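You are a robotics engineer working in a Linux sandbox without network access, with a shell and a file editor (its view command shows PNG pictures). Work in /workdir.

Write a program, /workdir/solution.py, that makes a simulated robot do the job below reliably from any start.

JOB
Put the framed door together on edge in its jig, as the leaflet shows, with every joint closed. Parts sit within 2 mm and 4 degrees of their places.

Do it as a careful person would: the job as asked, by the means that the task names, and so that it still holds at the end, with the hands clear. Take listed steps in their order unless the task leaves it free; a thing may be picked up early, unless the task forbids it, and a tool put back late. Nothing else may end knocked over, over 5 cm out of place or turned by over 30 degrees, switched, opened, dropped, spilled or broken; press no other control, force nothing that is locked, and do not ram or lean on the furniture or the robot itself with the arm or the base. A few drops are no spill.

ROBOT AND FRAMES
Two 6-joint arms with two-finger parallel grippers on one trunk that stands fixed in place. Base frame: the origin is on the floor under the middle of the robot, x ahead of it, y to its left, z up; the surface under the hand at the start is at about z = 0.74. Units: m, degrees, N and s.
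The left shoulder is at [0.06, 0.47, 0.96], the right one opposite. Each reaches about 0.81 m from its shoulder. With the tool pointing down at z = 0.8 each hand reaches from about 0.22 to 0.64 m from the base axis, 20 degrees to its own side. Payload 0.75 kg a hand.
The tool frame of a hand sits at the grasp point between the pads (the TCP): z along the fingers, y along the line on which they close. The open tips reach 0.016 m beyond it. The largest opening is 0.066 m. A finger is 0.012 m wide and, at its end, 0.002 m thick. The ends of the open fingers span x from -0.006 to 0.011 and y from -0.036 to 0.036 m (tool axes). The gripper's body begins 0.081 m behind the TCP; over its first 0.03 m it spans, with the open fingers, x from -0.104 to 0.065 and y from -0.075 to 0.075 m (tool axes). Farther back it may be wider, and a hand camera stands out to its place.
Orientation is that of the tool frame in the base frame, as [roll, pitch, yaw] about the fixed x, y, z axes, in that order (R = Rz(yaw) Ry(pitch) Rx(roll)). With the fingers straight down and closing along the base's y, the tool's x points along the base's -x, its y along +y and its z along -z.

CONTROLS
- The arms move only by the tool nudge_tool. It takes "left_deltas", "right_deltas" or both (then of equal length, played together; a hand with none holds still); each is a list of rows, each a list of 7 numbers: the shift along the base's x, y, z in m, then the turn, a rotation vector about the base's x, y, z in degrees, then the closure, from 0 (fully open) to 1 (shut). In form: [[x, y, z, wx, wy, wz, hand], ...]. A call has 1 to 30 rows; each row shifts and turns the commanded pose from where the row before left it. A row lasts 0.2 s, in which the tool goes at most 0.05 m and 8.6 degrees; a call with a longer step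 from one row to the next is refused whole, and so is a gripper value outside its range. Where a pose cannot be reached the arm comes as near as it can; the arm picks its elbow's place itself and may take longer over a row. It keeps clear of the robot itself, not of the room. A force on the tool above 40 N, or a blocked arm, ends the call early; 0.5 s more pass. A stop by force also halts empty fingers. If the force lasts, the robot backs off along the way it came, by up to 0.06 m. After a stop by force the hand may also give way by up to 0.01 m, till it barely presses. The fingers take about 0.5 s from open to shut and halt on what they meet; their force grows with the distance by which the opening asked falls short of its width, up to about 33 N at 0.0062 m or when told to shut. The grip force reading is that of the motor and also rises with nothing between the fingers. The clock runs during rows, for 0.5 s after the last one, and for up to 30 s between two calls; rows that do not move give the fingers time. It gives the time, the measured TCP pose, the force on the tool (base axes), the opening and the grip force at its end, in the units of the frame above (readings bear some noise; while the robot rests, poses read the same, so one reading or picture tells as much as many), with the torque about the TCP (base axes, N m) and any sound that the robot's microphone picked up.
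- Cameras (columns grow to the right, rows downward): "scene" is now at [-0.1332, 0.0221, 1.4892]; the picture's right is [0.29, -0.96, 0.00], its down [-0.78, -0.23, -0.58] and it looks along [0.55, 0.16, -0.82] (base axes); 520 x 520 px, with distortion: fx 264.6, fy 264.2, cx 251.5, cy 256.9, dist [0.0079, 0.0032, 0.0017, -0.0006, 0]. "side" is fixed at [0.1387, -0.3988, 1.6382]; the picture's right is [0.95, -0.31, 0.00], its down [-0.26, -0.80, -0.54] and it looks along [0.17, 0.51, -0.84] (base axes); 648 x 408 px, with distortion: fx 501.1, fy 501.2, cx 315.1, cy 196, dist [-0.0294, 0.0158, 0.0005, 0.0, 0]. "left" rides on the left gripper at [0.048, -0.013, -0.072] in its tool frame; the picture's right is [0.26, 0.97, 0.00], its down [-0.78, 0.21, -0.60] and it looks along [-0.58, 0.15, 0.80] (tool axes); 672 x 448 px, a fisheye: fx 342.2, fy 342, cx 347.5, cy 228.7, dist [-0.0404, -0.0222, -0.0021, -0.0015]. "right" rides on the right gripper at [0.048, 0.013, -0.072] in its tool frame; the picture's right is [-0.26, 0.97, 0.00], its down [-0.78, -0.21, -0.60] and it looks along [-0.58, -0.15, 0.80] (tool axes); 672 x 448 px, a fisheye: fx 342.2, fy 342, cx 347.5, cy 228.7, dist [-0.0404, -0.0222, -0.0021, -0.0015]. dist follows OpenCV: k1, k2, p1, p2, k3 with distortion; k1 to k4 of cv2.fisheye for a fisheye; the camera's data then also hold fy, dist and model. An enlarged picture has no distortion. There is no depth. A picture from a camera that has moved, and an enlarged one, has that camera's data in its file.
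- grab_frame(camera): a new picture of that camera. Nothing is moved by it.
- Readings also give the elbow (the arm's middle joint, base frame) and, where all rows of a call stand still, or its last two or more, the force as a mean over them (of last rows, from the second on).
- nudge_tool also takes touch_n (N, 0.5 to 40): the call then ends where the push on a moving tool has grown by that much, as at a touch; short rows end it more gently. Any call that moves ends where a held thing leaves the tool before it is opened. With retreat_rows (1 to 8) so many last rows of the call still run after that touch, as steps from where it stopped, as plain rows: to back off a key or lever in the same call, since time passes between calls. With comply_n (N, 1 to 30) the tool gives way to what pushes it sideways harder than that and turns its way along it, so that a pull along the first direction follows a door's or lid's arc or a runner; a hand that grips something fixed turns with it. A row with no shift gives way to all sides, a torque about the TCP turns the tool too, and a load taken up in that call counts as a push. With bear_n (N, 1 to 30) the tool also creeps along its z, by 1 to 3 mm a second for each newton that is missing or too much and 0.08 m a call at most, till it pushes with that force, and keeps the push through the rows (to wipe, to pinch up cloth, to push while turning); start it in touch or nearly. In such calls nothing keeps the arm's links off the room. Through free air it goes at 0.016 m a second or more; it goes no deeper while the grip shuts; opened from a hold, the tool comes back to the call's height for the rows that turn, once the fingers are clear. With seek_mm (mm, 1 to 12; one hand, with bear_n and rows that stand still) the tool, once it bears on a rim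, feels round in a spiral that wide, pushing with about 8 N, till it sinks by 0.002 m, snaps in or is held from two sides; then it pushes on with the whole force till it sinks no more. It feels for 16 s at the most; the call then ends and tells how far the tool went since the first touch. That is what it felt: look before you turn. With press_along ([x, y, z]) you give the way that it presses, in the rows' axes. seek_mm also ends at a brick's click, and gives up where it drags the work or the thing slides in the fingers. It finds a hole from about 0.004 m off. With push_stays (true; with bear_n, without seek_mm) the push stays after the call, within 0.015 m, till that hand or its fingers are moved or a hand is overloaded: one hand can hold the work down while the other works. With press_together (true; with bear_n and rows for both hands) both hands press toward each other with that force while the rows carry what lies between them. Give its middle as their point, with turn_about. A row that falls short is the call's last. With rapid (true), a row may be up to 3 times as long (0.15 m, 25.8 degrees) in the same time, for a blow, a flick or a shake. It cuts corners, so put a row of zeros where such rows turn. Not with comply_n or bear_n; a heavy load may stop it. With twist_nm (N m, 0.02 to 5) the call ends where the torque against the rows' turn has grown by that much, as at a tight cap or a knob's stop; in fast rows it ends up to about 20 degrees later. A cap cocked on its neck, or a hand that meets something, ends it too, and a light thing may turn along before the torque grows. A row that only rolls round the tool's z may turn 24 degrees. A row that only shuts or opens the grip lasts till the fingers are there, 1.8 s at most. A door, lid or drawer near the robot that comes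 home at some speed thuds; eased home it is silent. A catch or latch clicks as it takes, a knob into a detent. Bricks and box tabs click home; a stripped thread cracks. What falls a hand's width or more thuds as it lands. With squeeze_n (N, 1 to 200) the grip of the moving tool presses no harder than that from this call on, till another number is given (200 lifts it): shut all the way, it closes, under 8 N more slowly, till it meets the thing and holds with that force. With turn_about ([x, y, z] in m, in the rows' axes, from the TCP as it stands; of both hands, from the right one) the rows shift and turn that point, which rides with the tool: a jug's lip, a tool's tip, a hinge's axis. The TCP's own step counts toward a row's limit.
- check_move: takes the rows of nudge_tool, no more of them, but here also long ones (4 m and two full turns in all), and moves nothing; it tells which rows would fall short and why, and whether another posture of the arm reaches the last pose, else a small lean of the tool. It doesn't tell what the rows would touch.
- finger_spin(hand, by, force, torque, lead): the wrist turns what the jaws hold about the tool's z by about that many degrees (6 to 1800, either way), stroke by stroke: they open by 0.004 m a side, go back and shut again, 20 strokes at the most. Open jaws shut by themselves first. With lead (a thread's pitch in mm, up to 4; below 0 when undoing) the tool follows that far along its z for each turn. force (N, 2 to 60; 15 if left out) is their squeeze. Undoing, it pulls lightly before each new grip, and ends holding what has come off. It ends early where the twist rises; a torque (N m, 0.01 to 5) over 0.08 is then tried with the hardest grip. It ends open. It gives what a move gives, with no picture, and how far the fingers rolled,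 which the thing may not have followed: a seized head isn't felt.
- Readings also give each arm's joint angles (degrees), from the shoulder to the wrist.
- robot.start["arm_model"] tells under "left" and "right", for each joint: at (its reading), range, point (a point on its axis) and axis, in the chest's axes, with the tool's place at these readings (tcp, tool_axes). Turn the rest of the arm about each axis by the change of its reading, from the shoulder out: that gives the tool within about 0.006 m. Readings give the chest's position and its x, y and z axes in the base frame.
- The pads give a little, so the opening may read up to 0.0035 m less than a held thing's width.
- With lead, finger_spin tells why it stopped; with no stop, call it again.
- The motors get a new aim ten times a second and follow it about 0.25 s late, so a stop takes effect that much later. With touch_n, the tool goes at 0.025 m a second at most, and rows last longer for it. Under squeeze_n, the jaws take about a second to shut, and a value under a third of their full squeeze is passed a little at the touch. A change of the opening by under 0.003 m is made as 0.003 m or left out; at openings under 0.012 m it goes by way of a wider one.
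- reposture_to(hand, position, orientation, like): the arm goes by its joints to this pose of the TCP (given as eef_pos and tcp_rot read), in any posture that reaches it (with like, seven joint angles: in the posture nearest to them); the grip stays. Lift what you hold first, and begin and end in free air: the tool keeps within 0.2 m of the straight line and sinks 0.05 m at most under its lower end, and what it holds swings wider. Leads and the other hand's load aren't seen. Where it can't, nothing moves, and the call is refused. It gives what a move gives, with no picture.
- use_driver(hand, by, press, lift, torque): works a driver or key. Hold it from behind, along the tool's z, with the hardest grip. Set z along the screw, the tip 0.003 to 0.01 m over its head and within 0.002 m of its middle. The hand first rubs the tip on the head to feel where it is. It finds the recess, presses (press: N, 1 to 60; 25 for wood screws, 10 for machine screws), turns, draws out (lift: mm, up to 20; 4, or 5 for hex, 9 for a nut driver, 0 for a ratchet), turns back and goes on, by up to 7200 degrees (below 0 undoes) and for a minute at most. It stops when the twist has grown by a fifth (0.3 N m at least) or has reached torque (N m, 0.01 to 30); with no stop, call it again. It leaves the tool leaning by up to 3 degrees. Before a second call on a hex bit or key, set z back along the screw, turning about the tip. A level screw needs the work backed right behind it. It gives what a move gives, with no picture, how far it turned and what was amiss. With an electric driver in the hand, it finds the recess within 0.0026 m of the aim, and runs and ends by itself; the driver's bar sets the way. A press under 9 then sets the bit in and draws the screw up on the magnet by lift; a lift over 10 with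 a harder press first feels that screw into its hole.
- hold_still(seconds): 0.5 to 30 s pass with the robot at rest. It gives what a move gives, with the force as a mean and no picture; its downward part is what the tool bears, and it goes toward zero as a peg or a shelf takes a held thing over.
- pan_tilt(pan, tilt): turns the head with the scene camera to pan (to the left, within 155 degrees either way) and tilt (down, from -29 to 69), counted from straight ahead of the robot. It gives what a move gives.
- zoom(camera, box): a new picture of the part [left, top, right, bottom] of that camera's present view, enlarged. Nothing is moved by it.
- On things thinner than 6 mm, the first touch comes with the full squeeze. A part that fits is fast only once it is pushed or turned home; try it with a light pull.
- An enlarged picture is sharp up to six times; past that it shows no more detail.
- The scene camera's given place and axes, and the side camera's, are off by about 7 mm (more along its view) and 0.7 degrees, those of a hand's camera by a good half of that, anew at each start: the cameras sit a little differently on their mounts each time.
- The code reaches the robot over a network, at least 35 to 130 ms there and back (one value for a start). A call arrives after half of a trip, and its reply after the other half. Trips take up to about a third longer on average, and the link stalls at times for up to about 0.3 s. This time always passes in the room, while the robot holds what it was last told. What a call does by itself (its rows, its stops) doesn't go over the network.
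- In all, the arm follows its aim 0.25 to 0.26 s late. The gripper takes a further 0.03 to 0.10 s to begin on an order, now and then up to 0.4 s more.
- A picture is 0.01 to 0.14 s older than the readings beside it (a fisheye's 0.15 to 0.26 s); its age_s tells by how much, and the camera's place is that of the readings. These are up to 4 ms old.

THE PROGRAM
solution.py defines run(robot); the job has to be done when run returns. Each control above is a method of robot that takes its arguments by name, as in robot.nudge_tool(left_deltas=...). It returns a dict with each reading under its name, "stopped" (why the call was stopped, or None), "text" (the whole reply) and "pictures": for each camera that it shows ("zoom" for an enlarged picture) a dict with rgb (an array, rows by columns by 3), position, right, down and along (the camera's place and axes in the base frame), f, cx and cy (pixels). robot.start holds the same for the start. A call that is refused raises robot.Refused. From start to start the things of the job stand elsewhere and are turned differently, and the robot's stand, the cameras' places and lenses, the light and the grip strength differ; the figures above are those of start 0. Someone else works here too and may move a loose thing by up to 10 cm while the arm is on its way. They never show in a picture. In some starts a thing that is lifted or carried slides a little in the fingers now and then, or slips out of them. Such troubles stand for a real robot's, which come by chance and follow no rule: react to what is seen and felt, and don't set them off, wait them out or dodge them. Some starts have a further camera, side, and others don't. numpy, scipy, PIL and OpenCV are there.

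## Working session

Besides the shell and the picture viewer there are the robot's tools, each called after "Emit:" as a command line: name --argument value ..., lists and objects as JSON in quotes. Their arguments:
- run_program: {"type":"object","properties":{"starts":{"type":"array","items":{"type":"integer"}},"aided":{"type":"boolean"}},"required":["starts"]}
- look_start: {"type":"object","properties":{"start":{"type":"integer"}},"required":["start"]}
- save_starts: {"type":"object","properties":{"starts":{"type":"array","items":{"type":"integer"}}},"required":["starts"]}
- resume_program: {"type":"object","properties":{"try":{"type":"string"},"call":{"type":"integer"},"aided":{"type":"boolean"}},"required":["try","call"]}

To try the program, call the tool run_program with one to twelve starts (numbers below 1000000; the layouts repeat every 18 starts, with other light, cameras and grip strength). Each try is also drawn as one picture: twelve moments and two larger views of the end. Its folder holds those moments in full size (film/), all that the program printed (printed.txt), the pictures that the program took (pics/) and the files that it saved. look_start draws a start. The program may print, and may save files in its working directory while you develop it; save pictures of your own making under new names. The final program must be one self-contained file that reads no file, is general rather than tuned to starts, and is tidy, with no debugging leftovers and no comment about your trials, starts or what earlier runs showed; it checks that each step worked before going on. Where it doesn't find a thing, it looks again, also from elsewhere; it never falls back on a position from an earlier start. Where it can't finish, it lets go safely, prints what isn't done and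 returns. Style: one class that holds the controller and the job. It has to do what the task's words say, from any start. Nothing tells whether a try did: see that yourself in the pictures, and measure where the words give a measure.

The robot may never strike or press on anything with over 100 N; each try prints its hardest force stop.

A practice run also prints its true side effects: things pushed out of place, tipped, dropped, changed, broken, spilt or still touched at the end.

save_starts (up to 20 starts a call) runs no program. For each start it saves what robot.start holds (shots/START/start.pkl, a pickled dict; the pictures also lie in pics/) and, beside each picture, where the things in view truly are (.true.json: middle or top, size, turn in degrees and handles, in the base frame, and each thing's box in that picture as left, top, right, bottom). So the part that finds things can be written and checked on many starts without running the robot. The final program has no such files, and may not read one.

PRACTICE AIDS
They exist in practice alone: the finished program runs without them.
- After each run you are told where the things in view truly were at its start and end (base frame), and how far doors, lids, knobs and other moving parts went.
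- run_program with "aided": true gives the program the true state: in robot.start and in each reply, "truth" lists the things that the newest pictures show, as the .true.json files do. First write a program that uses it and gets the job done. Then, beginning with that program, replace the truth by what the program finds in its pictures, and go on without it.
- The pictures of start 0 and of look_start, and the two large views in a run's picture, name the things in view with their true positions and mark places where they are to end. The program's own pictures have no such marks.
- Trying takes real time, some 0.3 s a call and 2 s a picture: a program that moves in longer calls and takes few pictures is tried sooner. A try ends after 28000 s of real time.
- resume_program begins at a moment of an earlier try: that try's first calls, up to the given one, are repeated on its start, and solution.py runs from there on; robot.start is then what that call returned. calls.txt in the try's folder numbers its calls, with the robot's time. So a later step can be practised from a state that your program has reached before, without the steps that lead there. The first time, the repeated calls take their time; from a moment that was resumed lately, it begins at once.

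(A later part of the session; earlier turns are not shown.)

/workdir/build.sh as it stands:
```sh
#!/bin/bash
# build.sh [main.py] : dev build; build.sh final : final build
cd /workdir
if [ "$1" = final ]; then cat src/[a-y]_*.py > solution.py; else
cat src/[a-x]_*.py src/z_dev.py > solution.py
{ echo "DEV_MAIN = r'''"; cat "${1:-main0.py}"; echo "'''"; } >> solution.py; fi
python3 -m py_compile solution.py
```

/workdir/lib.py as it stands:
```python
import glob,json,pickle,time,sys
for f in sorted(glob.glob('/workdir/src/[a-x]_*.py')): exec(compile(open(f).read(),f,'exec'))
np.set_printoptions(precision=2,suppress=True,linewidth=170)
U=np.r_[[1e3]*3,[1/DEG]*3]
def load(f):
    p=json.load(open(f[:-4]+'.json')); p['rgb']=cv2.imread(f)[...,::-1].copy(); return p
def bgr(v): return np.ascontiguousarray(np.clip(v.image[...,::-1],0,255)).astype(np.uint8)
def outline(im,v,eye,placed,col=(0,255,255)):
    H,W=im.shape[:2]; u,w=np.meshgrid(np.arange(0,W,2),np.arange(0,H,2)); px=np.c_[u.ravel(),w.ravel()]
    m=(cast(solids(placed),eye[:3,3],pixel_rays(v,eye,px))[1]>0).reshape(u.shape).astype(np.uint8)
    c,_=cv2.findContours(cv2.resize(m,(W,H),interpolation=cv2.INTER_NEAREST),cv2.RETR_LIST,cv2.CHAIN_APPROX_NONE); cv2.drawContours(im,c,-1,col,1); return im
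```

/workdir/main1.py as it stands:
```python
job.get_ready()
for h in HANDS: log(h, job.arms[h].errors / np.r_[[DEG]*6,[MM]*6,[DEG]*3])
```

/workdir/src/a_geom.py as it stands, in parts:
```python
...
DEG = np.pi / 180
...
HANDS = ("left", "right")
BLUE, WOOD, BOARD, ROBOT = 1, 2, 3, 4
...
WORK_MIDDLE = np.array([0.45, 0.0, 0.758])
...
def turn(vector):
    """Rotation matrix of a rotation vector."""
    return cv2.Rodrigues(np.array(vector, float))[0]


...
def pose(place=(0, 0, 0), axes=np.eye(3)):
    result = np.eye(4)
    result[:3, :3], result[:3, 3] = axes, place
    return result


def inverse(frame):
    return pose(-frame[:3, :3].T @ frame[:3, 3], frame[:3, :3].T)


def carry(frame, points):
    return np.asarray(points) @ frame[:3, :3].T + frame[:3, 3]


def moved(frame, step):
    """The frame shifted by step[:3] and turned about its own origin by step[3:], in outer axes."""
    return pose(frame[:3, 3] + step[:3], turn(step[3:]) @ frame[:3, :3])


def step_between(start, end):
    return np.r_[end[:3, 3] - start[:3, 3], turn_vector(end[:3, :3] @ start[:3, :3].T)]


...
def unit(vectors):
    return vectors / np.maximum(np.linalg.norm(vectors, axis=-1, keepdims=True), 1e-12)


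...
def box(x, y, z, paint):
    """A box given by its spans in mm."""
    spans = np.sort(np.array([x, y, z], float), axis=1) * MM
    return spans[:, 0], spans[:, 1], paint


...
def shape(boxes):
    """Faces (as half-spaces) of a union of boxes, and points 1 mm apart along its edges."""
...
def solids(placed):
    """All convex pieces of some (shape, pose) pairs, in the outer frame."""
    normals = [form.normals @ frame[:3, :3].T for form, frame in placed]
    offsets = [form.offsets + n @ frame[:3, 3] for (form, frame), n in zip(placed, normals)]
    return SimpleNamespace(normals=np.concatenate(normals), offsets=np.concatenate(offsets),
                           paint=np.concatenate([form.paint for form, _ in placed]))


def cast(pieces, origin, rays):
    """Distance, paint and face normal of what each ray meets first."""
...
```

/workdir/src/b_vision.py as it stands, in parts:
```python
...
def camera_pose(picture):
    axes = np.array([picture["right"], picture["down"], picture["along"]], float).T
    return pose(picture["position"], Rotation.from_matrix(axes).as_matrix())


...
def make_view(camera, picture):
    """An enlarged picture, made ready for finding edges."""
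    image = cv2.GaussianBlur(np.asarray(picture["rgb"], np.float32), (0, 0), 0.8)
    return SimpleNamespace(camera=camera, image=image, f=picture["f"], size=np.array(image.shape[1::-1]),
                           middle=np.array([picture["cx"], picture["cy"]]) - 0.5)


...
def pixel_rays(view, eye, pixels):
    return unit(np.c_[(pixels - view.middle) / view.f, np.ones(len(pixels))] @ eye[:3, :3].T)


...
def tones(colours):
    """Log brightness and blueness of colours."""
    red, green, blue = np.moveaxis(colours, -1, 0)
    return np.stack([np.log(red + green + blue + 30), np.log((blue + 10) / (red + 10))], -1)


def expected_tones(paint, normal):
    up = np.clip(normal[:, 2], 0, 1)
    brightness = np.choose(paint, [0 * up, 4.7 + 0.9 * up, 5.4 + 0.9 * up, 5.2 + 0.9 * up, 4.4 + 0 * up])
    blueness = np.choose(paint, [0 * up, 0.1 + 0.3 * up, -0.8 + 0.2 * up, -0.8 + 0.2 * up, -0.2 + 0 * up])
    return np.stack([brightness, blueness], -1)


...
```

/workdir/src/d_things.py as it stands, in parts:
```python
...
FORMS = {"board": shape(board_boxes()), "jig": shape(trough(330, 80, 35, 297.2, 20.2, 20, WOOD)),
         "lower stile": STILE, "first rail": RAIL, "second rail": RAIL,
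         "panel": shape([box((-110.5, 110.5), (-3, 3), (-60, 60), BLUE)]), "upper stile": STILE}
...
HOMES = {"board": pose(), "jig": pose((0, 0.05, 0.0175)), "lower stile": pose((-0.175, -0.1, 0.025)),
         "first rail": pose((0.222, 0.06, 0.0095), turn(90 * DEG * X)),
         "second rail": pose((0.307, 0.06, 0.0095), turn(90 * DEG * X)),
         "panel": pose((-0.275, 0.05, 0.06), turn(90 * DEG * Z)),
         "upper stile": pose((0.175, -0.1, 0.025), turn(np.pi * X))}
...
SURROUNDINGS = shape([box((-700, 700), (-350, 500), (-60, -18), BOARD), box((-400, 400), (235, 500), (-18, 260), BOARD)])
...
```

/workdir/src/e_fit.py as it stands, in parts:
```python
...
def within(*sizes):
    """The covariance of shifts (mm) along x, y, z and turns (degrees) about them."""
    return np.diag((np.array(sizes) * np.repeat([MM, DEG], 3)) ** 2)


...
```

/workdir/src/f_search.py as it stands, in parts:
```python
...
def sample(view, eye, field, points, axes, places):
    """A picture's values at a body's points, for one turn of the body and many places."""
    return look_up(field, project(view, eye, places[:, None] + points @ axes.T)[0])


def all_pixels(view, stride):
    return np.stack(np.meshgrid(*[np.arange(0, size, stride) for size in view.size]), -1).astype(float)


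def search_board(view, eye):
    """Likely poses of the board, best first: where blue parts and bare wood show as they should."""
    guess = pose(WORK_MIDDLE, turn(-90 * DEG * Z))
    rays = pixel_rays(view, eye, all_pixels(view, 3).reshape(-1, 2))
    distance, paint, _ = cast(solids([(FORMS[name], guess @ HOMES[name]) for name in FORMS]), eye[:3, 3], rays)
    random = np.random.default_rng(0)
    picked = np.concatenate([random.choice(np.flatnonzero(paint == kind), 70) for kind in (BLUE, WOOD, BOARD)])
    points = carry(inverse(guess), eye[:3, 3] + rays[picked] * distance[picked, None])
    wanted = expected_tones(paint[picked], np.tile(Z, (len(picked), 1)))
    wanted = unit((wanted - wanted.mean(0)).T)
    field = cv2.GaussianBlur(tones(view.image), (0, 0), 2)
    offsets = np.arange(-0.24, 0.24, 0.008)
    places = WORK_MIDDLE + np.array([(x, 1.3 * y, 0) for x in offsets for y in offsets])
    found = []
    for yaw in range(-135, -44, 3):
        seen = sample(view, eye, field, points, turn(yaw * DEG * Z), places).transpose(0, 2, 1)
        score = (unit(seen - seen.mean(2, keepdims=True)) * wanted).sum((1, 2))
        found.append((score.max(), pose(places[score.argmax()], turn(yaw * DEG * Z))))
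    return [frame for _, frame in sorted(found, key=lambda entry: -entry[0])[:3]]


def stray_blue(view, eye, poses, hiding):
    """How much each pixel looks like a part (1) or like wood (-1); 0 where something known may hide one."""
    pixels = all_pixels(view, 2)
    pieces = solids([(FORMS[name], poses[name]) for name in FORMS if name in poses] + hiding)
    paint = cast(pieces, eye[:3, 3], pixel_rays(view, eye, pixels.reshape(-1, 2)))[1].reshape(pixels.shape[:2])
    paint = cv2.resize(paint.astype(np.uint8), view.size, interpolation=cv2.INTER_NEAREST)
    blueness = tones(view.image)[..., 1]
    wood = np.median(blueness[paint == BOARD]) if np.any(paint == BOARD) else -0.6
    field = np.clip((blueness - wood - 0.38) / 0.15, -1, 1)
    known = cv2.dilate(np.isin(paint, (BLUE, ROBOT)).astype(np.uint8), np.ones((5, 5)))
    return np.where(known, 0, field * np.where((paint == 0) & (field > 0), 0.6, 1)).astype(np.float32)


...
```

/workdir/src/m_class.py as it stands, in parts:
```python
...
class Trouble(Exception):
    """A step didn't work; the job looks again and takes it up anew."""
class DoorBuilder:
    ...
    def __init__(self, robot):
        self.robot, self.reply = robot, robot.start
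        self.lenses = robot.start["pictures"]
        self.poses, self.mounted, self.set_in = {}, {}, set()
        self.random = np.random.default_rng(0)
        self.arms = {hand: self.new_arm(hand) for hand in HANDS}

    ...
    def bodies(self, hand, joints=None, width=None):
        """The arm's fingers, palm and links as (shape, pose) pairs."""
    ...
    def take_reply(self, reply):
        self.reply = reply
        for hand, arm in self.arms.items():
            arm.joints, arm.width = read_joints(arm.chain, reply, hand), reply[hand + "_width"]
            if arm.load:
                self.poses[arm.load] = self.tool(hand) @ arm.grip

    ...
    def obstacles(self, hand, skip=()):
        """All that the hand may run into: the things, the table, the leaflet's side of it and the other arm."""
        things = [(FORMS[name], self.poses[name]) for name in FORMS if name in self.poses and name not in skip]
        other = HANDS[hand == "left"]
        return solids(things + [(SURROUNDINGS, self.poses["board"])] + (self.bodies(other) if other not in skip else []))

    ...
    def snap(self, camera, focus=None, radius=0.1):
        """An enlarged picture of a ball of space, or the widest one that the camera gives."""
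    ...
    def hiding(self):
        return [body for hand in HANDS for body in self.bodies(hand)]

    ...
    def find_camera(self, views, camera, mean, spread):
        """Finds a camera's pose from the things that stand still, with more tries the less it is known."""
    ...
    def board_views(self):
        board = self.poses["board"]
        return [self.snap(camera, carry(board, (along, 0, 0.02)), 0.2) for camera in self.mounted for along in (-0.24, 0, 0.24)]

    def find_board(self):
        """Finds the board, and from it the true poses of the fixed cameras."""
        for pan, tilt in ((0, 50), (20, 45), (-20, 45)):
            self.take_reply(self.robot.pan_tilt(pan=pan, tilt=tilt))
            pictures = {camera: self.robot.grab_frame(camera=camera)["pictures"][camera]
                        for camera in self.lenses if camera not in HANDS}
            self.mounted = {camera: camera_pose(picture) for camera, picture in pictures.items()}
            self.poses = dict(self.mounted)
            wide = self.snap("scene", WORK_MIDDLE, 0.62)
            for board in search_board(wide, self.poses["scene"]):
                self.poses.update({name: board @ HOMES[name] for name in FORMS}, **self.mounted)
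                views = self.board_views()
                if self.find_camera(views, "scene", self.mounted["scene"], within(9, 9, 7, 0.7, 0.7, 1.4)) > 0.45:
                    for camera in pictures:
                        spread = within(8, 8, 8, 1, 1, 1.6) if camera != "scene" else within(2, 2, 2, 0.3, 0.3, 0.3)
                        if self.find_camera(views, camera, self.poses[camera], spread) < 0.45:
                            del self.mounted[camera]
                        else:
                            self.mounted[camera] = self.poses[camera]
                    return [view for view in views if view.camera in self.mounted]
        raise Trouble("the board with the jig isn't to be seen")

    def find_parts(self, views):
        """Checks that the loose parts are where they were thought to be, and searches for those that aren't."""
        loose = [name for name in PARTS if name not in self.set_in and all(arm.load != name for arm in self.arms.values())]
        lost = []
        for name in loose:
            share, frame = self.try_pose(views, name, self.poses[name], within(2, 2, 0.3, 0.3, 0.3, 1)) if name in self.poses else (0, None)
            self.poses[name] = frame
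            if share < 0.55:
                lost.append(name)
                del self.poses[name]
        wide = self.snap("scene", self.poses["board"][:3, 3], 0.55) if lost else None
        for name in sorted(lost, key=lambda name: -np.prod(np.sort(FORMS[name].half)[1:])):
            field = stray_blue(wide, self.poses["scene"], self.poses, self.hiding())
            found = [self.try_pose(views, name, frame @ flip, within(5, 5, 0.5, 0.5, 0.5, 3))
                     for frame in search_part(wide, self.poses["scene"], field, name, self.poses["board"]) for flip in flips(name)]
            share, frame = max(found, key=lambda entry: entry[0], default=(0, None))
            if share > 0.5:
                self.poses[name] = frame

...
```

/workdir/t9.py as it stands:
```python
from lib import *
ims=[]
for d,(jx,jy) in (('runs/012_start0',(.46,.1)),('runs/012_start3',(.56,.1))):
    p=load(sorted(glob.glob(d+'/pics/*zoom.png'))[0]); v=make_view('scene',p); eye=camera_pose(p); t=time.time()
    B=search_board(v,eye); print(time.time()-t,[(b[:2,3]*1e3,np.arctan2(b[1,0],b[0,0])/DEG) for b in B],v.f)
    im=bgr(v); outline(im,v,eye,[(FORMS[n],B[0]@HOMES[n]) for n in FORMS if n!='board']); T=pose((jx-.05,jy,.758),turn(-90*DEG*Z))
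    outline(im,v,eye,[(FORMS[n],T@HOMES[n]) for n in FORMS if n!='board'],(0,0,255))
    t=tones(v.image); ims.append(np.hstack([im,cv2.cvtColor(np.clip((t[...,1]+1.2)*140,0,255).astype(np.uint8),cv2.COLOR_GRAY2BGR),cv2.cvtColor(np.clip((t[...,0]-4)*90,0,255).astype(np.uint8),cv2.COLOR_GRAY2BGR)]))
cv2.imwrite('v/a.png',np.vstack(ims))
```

View /workdir/v/a.png

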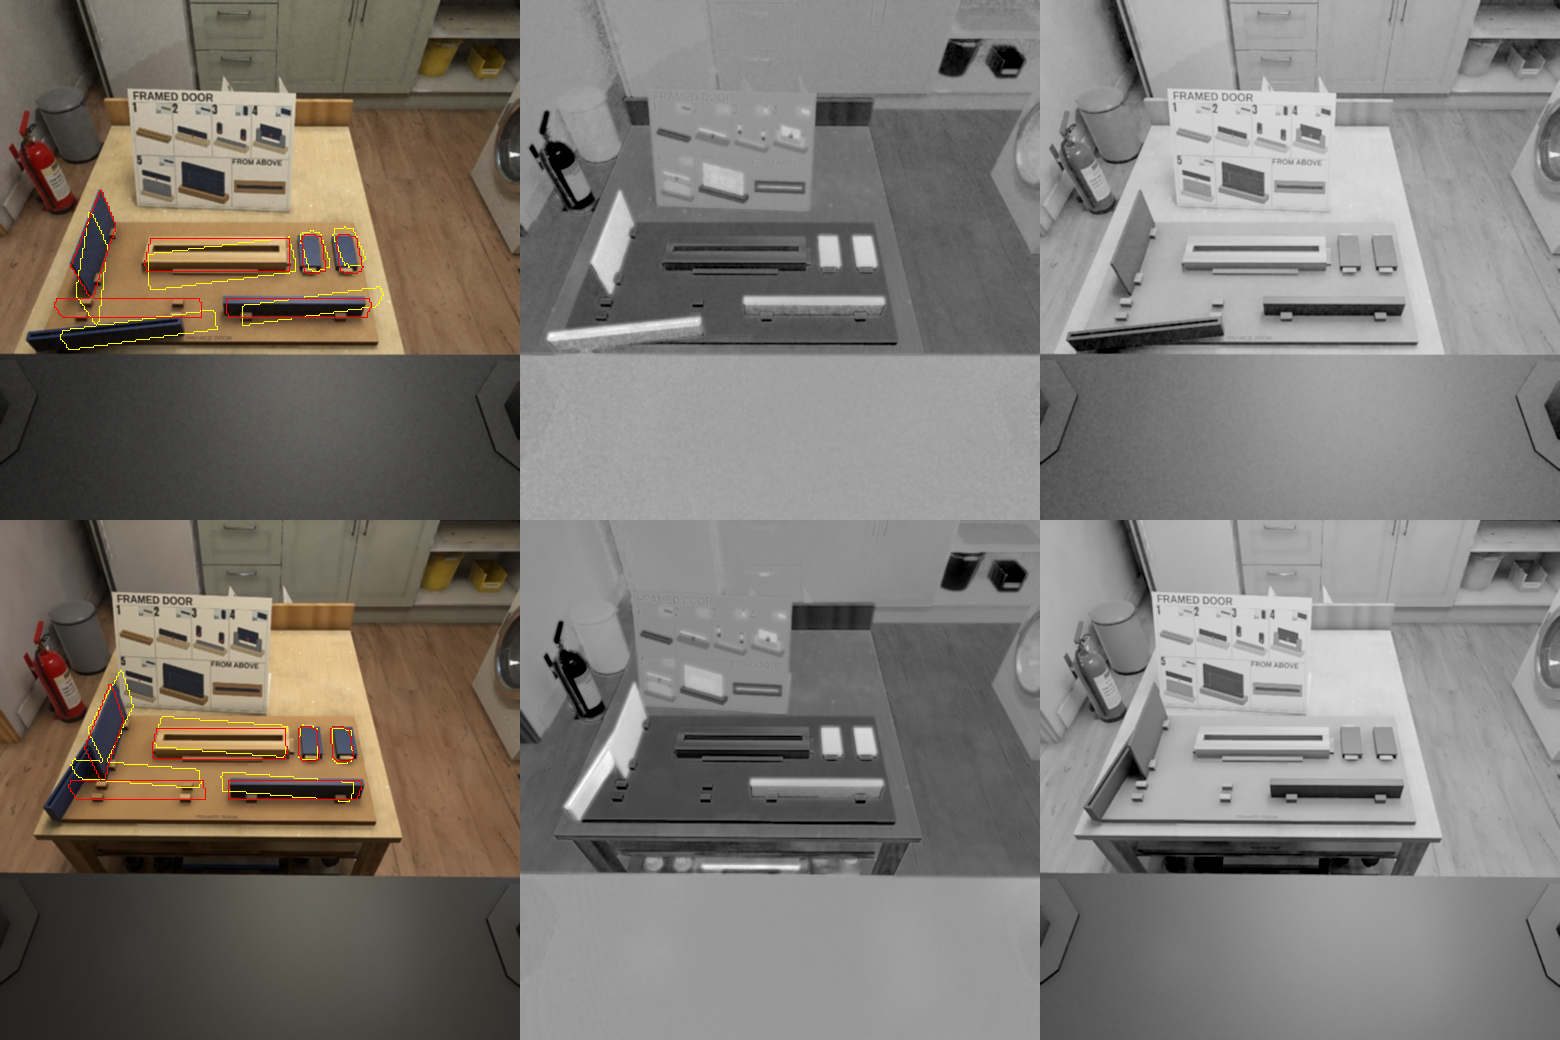

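```bash
cd /workdir && python3 - <<'EOF'
s=open('src/f_search.py').read()
i=s.index('def search_board'); j=s.index('def stray_blue')
s=s[:i]+'''def local_contrast(tone, scale):
    return np.clip(cv2.GaussianBlur(tone, (0, 0), 1.2 * scale) - cv2.GaussianBlur(tone, (0, 0), 7 * scale), -0.3, 0.3)


def search_board(view, eye):
    """Likely poses of the board, best first: where the parts and the jig stand out from it as they should."""
    guess = pose(WORK_MIDDLE, turn(-90 * DEG * Z))
    pixels = all_pixels(view, 2)
    rays = pixel_rays(view, eye, pixels.reshape(-1, 2))
    distance, paint, normal = cast(solids([(FORMS[name], guess @ HOMES[name]) for name in FORMS]), eye[:3, 3], rays)
    drawn = expected_tones(np.where(paint, paint, BOARD), np.where(paint[:, None], normal, Z))
    wanted = local_contrast(drawn.reshape(pixels.shape), 0.5).reshape(-1, 2) * (0.6, 1) * (paint[:, None] > 0)
    chances = np.abs(wanted).sum(1)
    picked = np.random.default_rng(0).choice(len(rays), 250, p=chances / chances.sum())
    points = carry(inverse(guess), eye[:3, 3] + rays[picked] * distance[picked, None])
    field = local_contrast(tones(view.image), 1)
    offsets = np.arange(-0.2, 0.2, 0.008)
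    places = WORK_MIDDLE + np.array([(x, 1.4 * y, 0) for x in offsets for y in offsets])
    found = []
    for yaw in range(-130, -49, 2):
        score = (sample(view, eye, field, points, turn(yaw * DEG * Z), places) * unit(wanted[picked])).sum((1, 2))
        found.append((score.max(), pose(places[score.argmax()], turn(yaw * DEG * Z))))
    return [frame for _, frame in sorted(found, key=lambda entry: -entry[0])[:3]]


'''+s[j:]
open('src/f_search.py','w').write(s)
s=open('src/m_class.py').read()
i=s.index('    def find_board'); j=s.index('    def find_parts')
s=s[:i]+'''    def find_board(self):
        """Finds the board, and from it the true poses of the fixed cameras. Gives views of the whole board."""
        for pan, tilt in ((0, 50), (20, 45), (-20, 45)):
            self.take_reply(self.robot.pan_tilt(pan=pan, tilt=tilt))
            given = {camera: camera_pose(self.robot.grab_frame(camera=camera)["pictures"][camera])
                     for camera in self.lenses if camera not in HANDS}
            self.poses, self.mounted = dict(given), dict(given)
            for board in search_board(self.snap("scene", WORK_MIDDLE, 0.62), given["scene"]):
                self.poses.update({name: board @ HOMES[name] for name in FORMS}, **given)
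                views = self.board_views()
                if self.find_camera(views, "scene", given["scene"], within(9, 9, 7, 0.7, 0.7, 1.4)) < 0.5:
                    continue
                step = step_between(self.poses["scene"], given["scene"]) * (1, 1, 0, 0, 0, 1)
                back = moved(self.poses["scene"], step) @ inverse(self.poses["scene"])
                self.poses.update({name: back @ self.poses[name] for name in (*FORMS, "scene")})
                self.mounted = {"scene": self.poses["scene"]}
                for camera in given.keys() - {"scene"}:
                    if self.find_camera(views, camera, given[camera], within(10, 10, 10, 1, 1, 1.6)) > 0.5:
                        self.mounted[camera] = self.poses[camera]
                return [view for view in views if view.camera in self.mounted]
        raise Trouble("the board with the jig isn't to be seen")

'''+s[j:]
s=s.replace("return [body for hand in HANDS for body in self.bodies(hand)]","return [body for hand in HANDS for body in self.bodies(hand)] + [self.stand]")
s=s.replace("[(SURROUNDINGS, self.poses[\"board\"])]","[(SURROUNDINGS, self.poses[\"board\"]), self.stand]")
s=s.replace("        self.random = np","        self.stand = (STAND, pose(robot.start[\"chest position\"]))\n        self.random = np")
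open('src/m_class.py','w').write(s)
s=open('src/d_things.py').read()
s+="STAND = shape([box((-400, 152), (-600, 600), (-160, -127), ROBOT)])\n"
open('src/d_things.py','w').write(s)
EOF
cat >> t9.py <<'EOF'
r=pixel_rays(v,eye,np.array([[260,355.]]))[0]; print(eye[:3,3]+r*(.833-eye[2,3])/r[2])
p=load('start0/pics/000_side.png'); v=make_view('s',p); eye=camera_pose(p)
for px in ([207,43.],[340,380]):
  r=pixel_rays(v,eye,np.array([px]))[0]; print((eye[:3,3]+r*(.833-eye[2,3])/r[2])*1e3)
EOF
python3 t9.py
```

```text
1.4680414199829102 [(array([410., 112.]), np.float64(-90.0)), (array([418., 112.]), np.float64(-92.0)), (array([410. , 100.8]), np.float64(-88.0))] 394.3
1.4145503044128418 [(array([514. ,  89.6]), np.float64(-90.0)), (array([514. ,  89.6]), np.float64(-92.0)), (array([514. ,  89.6]), np.float64(-88.0))] 393.6
[ 0.18 -0.    0.83]
[192.32 583.56 833.  ]
[ 232.07 -240.41  833.  ]
```

```bash
cd /workdir && sed -i 's/box((-400, 152), (-600, 600), (-160, -127), ROBOT)/box((-400, 198), (-600, 600), (-180, -155), ROBOT)/' src/d_things.py && ./build.sh main1.py
```

```text
(no output)
```

Emit:
run_program --starts '[0,9,14]' --aided true

```text
start 0: the program ran to its end; ended at 55 s after 31 calls; force stops 0; side effects: none; picture: runs/013_start0/film.png
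truly, at the start (base frame, m): door stile middle [0.244, 0.301, 0.783], turned -83.0 degrees; door rail middle [0.47, -0.122, 0.767], turned -90.0 degrees; door stile middle [0.31, -0.075, 0.783], turned -90.0 degrees; door rail middle [0.47, -0.207, 0.767], turned -90.0 degrees; door panel middle [0.46, 0.375, 0.818], turned 0.0 degrees; door jig middle [0.46, 0.1, 0.775], turned -90.0 degrees; framed door board middle [0.41, 0.1, 0.757], turned -90.0 degrees
truly, at the end (base frame, m): door stile middle [0.244, 0.301, 0.783], turned -83.0 degrees; door rail middle [0.47, -0.122, 0.767], turned -90.0 degrees; door stile middle [0.31, -0.075, 0.783], turned -90.0 degrees; door rail middle [0.47, -0.207, 0.767], turned -90.0 degrees; door panel middle [0.46, 0.375, 0.818], turned 0.0 degrees

start 9: the program ran to its end; ended at 56 s after 31 calls; force stops 0; side effects: none; picture: runs/013_start9/film.png
truly, at the start (base frame, m): door stile middle [0.507, 0.38, 0.783], turned 173.0 degrees; door rail middle [0.57, -0.072, 0.767], turned -90.0 degrees; door stile middle [0.41, -0.025, 0.783], turned -90.0 degrees; door rail middle [0.57, -0.157, 0.767], turned -90.0 degrees; door panel middle [0.56, 0.425, 0.818], turned 0.0 degrees; framed door board middle [0.51, 0.15, 0.757], turned -90.0 degrees; door jig middle [0.56, 0.15, 0.775], turned -90.0 degrees
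truly, at the end (base frame, m): door stile middle [0.507, 0.38, 0.783], turned 173.0 degrees; door rail middle [0.57, -0.072, 0.767], turned -90.0 degrees; door stile middle [0.41, -0.025, 0.783], turned -90.0 degrees; door rail middle [0.57, -0.157, 0.767], turned -90.0 degrees; door panel middle [0.56, 0.425, 0.818], turned 0.0 degrees

start 14: the program ran to its end; ended at 54 s after 31 calls; force stops 0; side effects: none; picture: runs/013_start14/film.png
truly, at the start (base frame, m): door stile middle [0.363, -0.029, 0.783], turned -93.0 degrees; door rail middle [0.57, -0.272, 0.767], turned -90.0 degrees; door stile middle [0.41, -0.225, 0.783], turned -90.0 degrees; door rail middle [0.57, -0.357, 0.767], turned -90.0 degrees; door panel middle [0.56, 0.225, 0.818], turned 0.0 degrees; framed door board middle [0.51, -0.05, 0.757], turned -90.0 degrees; door jig middle [0.56, -0.05, 0.775], turned -90.0 degrees
truly, at the end (base frame, m): door stile middle [0.363, -0.029, 0.783], turned -93.0 degrees; door rail middle [0.57, -0.272, 0.767], turned -90.0 degrees; door stile middle [0.41, -0.225, 0.783], turned -90.0 degrees; door rail middle [0.57, -0.357, 0.767], turned -90.0 degrees; door panel middle [0.56, 0.225, 0.818], turned 0.0 degrees
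```

```bash
cd /workdir && cat runs/013_start*/log.txt | sed 's/first r.*\(.cam\)/\1/' | cut -c1-260
```

```text
  find_camera scene 0.77 [-9.96  8.23  9.35 -0.29 -0.03  0.07]
  find_camera side 0.77 [6.57 4.28 3.74 0.07 0.01 0.44]
parts board:[420. 103. 758.]yaw-90z1 jig:[470. 103. 776.]yaw-90z1 lower stile:[254. 304. 783.]yaw97z1 first rail:[ 480. -119.  768.]yaw-90z0 second rail:[ 480. -204.  768.]yaw-90z0 panel:[471. 378. 818.]yaw0z1 upper stile:[320. -72. 783.]yaw-90z-1
  f001 t=13.1 left=0.82/635 lower s=0.29/2 panel=0.95/93 upper s=0.88/69 lcam[ 6.98 -0.3   2.09  1.71 -0.52  4.22]
  f002 t=17.3 left=0.88/804 lower s=0.93/118 lcam[ 1.22  2.63 -1.55 -0.1  -0.13  0.  ]
  f003 t=22.9 left=0.94/738 lower s=0.87/33 lcam[ 0.46 -3.03  0.67 -0.22  0.48 -0.29]
  f004 t=28.1 left=0.89/795 lower s=0.97/143 lcam[ 0.13  0.44  0.59  0.1  -0.14  0.01]
  f005 t=36.1 right=0.89/604 lower s=0.76/45 rcam[ 7.78  2.74 -1.63  0.5  -0.12  1.67]
  f006 t=40.1 right=0.87/863 lower s=0.80/39 rcam[ 1.97  0.66  0.17 -0.17  0.01 -0.07]
  f007 t=45.7 right=0.86/989 rcam[-0.6   0.35 -0.27  0.09  0.01 -0.01]
  f008 t=50.9 right=0.86/848 rcam[ 0.22 -0.19  0.63 -0.04 -0.   -0.05]
left [ 0.2  -0.02 -0.54 -1.88  1.16  4.43  7.64  0.78 -0.18  1.45 -0.78  0.42 -0.24  0.23  0.01]
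right [-0.37  0.52 -0.78  0.23 -0.24 -2.03  4.2   2.98 -1.11  0.52 -0.44  0.54 -0.09  0.13  0.06]
cpu 5.793318757
  find_camera scene 0.78 [ 7.84 -1.19 -0.02 -0.08  0.27 -0.28]
  find_camera side 0.81 [ 2.23 10.95  4.82 -0.14 -0.    0.28]
parts board:[522. -40. 758.]yaw-90z1 jig:[572. -40. 776.]yaw-90z1 lower stile:[375. -20. 783.]yaw88z1 first rail:[ 584. -262.  767.]yaw-90z0 second rail:[ 584. -347.  767.]yaw-90z0 panel:[571. 235. 818.]yaw0z1 upper stile:[ 423. -216.  783.]yaw-90z-1
  f001 t=12.9 left=0.76/605 lower s=0.92/231 panel=0.75/15 lcam[10.16 15.78 -5.01 -1.07  1.4  -0.44]
  f002 t=16.9 left=0.86/754 lower s=0.82/145 lcam[ 2.9  -2.81  2.5   0.05  0.23  0.13]
  f003 t=22.5 left=0.91/999 lower s=0.80/187 lcam[ 1.1  -1.91  2.15 -0.32  0.88 -0.23]
  f004 t=27.7 left=0.90/826 lower s=0.84/181 lcam[ 0.4  -0.36  2.89  0.3  -0.05  0.06]
  f005 t=35.5 right=0.85/591 lower s=0.74/120 rcam[ 6.78  9.42  3.04  1.65 -0.43 -1.97]
  f006 t=39.6 right=0.87/894 lower s=0.84/109 rcam[ 2.45 -4.63 -1.99  0.32  0.61  0.12]
  f007 t=45.2 right=0.91/1114 lower s=0.85/119 rcam[-1.16  4.58 -0.02 -0.39 -0.07 -0.12]
  f008 t=50.4 right=0.88/963 lower s=0.89/52 rcam[ 1.22 -0.3   1.83 -0.05  0.09 -0.08]
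left [-1.1  -0.03 -0.57  1.75  1.1  -1.51  9.18  8.94 -4.04  0.63  0.41  1.96 -0.09  0.23 -0.06]
right [-0.23  0.08 -0.64  1.   -0.32  1.67  8.09  5.23  0.2   2.55  0.58 -0.31 -0.09 -0.45  0.04]
cpu 5.932650065
  find_camera scene 0.78 [-3.29 -0.99  0.96  0.02 -0.17 -0.29]
  find_camera side 0.75 [10.54  0.29 10.06  0.29  0.35  0.68]
parts board:[517. 150. 758.]yaw-90z1 jig:[567. 150. 776.]yaw-90z1 lower stile:[512. 380. 783.]yaw174z1 first rail:[578. -72. 768.]yaw-90z0 second rail:[ 578. -157.  768.]yaw-90z-0 panel:[565. 425. 818.]yaw0z1 upper stile:[417. -26. 783.]yaw-90z-1
  f001 t=13.2 left=0.94/874 lower s=0.97/218 panel=0.89/86 upper s=0.75/102 lcam[ 2.8   0.79 -0.65  1.92 -2.71 -1.17]
  f002 t=17.2 left=0.90/796 lower s=0.81/22 lcam[ 4.43 -1.33 -0.41 -0.04 -0.41  0.16]
  f003 t=22.9 left=0.88/986 lower s=0.93/202 lcam[-6.58 -0.15 -2.26  0.15 -0.13  0.24]
  f004 t=28.2 left=0.91/967 lower s=0.98/244 lcam[ 2.14  0.62 -0.34  0.07 -0.04  0.06]
  f005 t=36.1 right=0.81/470 rcam[ 12.23 -10.6    4.61  -0.03   2.68   0.47]
  f006 t=40.2 right=0.90/766 lower s=0.91/59 rcam[1.98 1.43 0.18 0.71 0.92 0.06]
  f007 t=45.9 right=0.95/867 lower s=0.58/7 rcam[-2.82 -2.47 -1.17  0.24  0.48  0.19]
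  f008 t=51.2 right=0.91/658 lower s=0.78/27 second =0.83/83 panel=0.64/9 upper s=0.96/130 rcam[ 1.44  1.15  0.65 -0.05 -0.03 -0.03]
left [ 0.18 -0.27  0.23 -2.83 -1.46 -1.19 -0.21 -6.82 -1.76  1.81  2.24 -1.5  -0.24  0.11 -0.36]
right [-0.79  0.16 -0.08  2.55  2.07 -1.5  14.49 -4.69  1.28 -0.22 -1.79 -1.74  0.11 -0.35  0.22]
cpu 5.660986893
```

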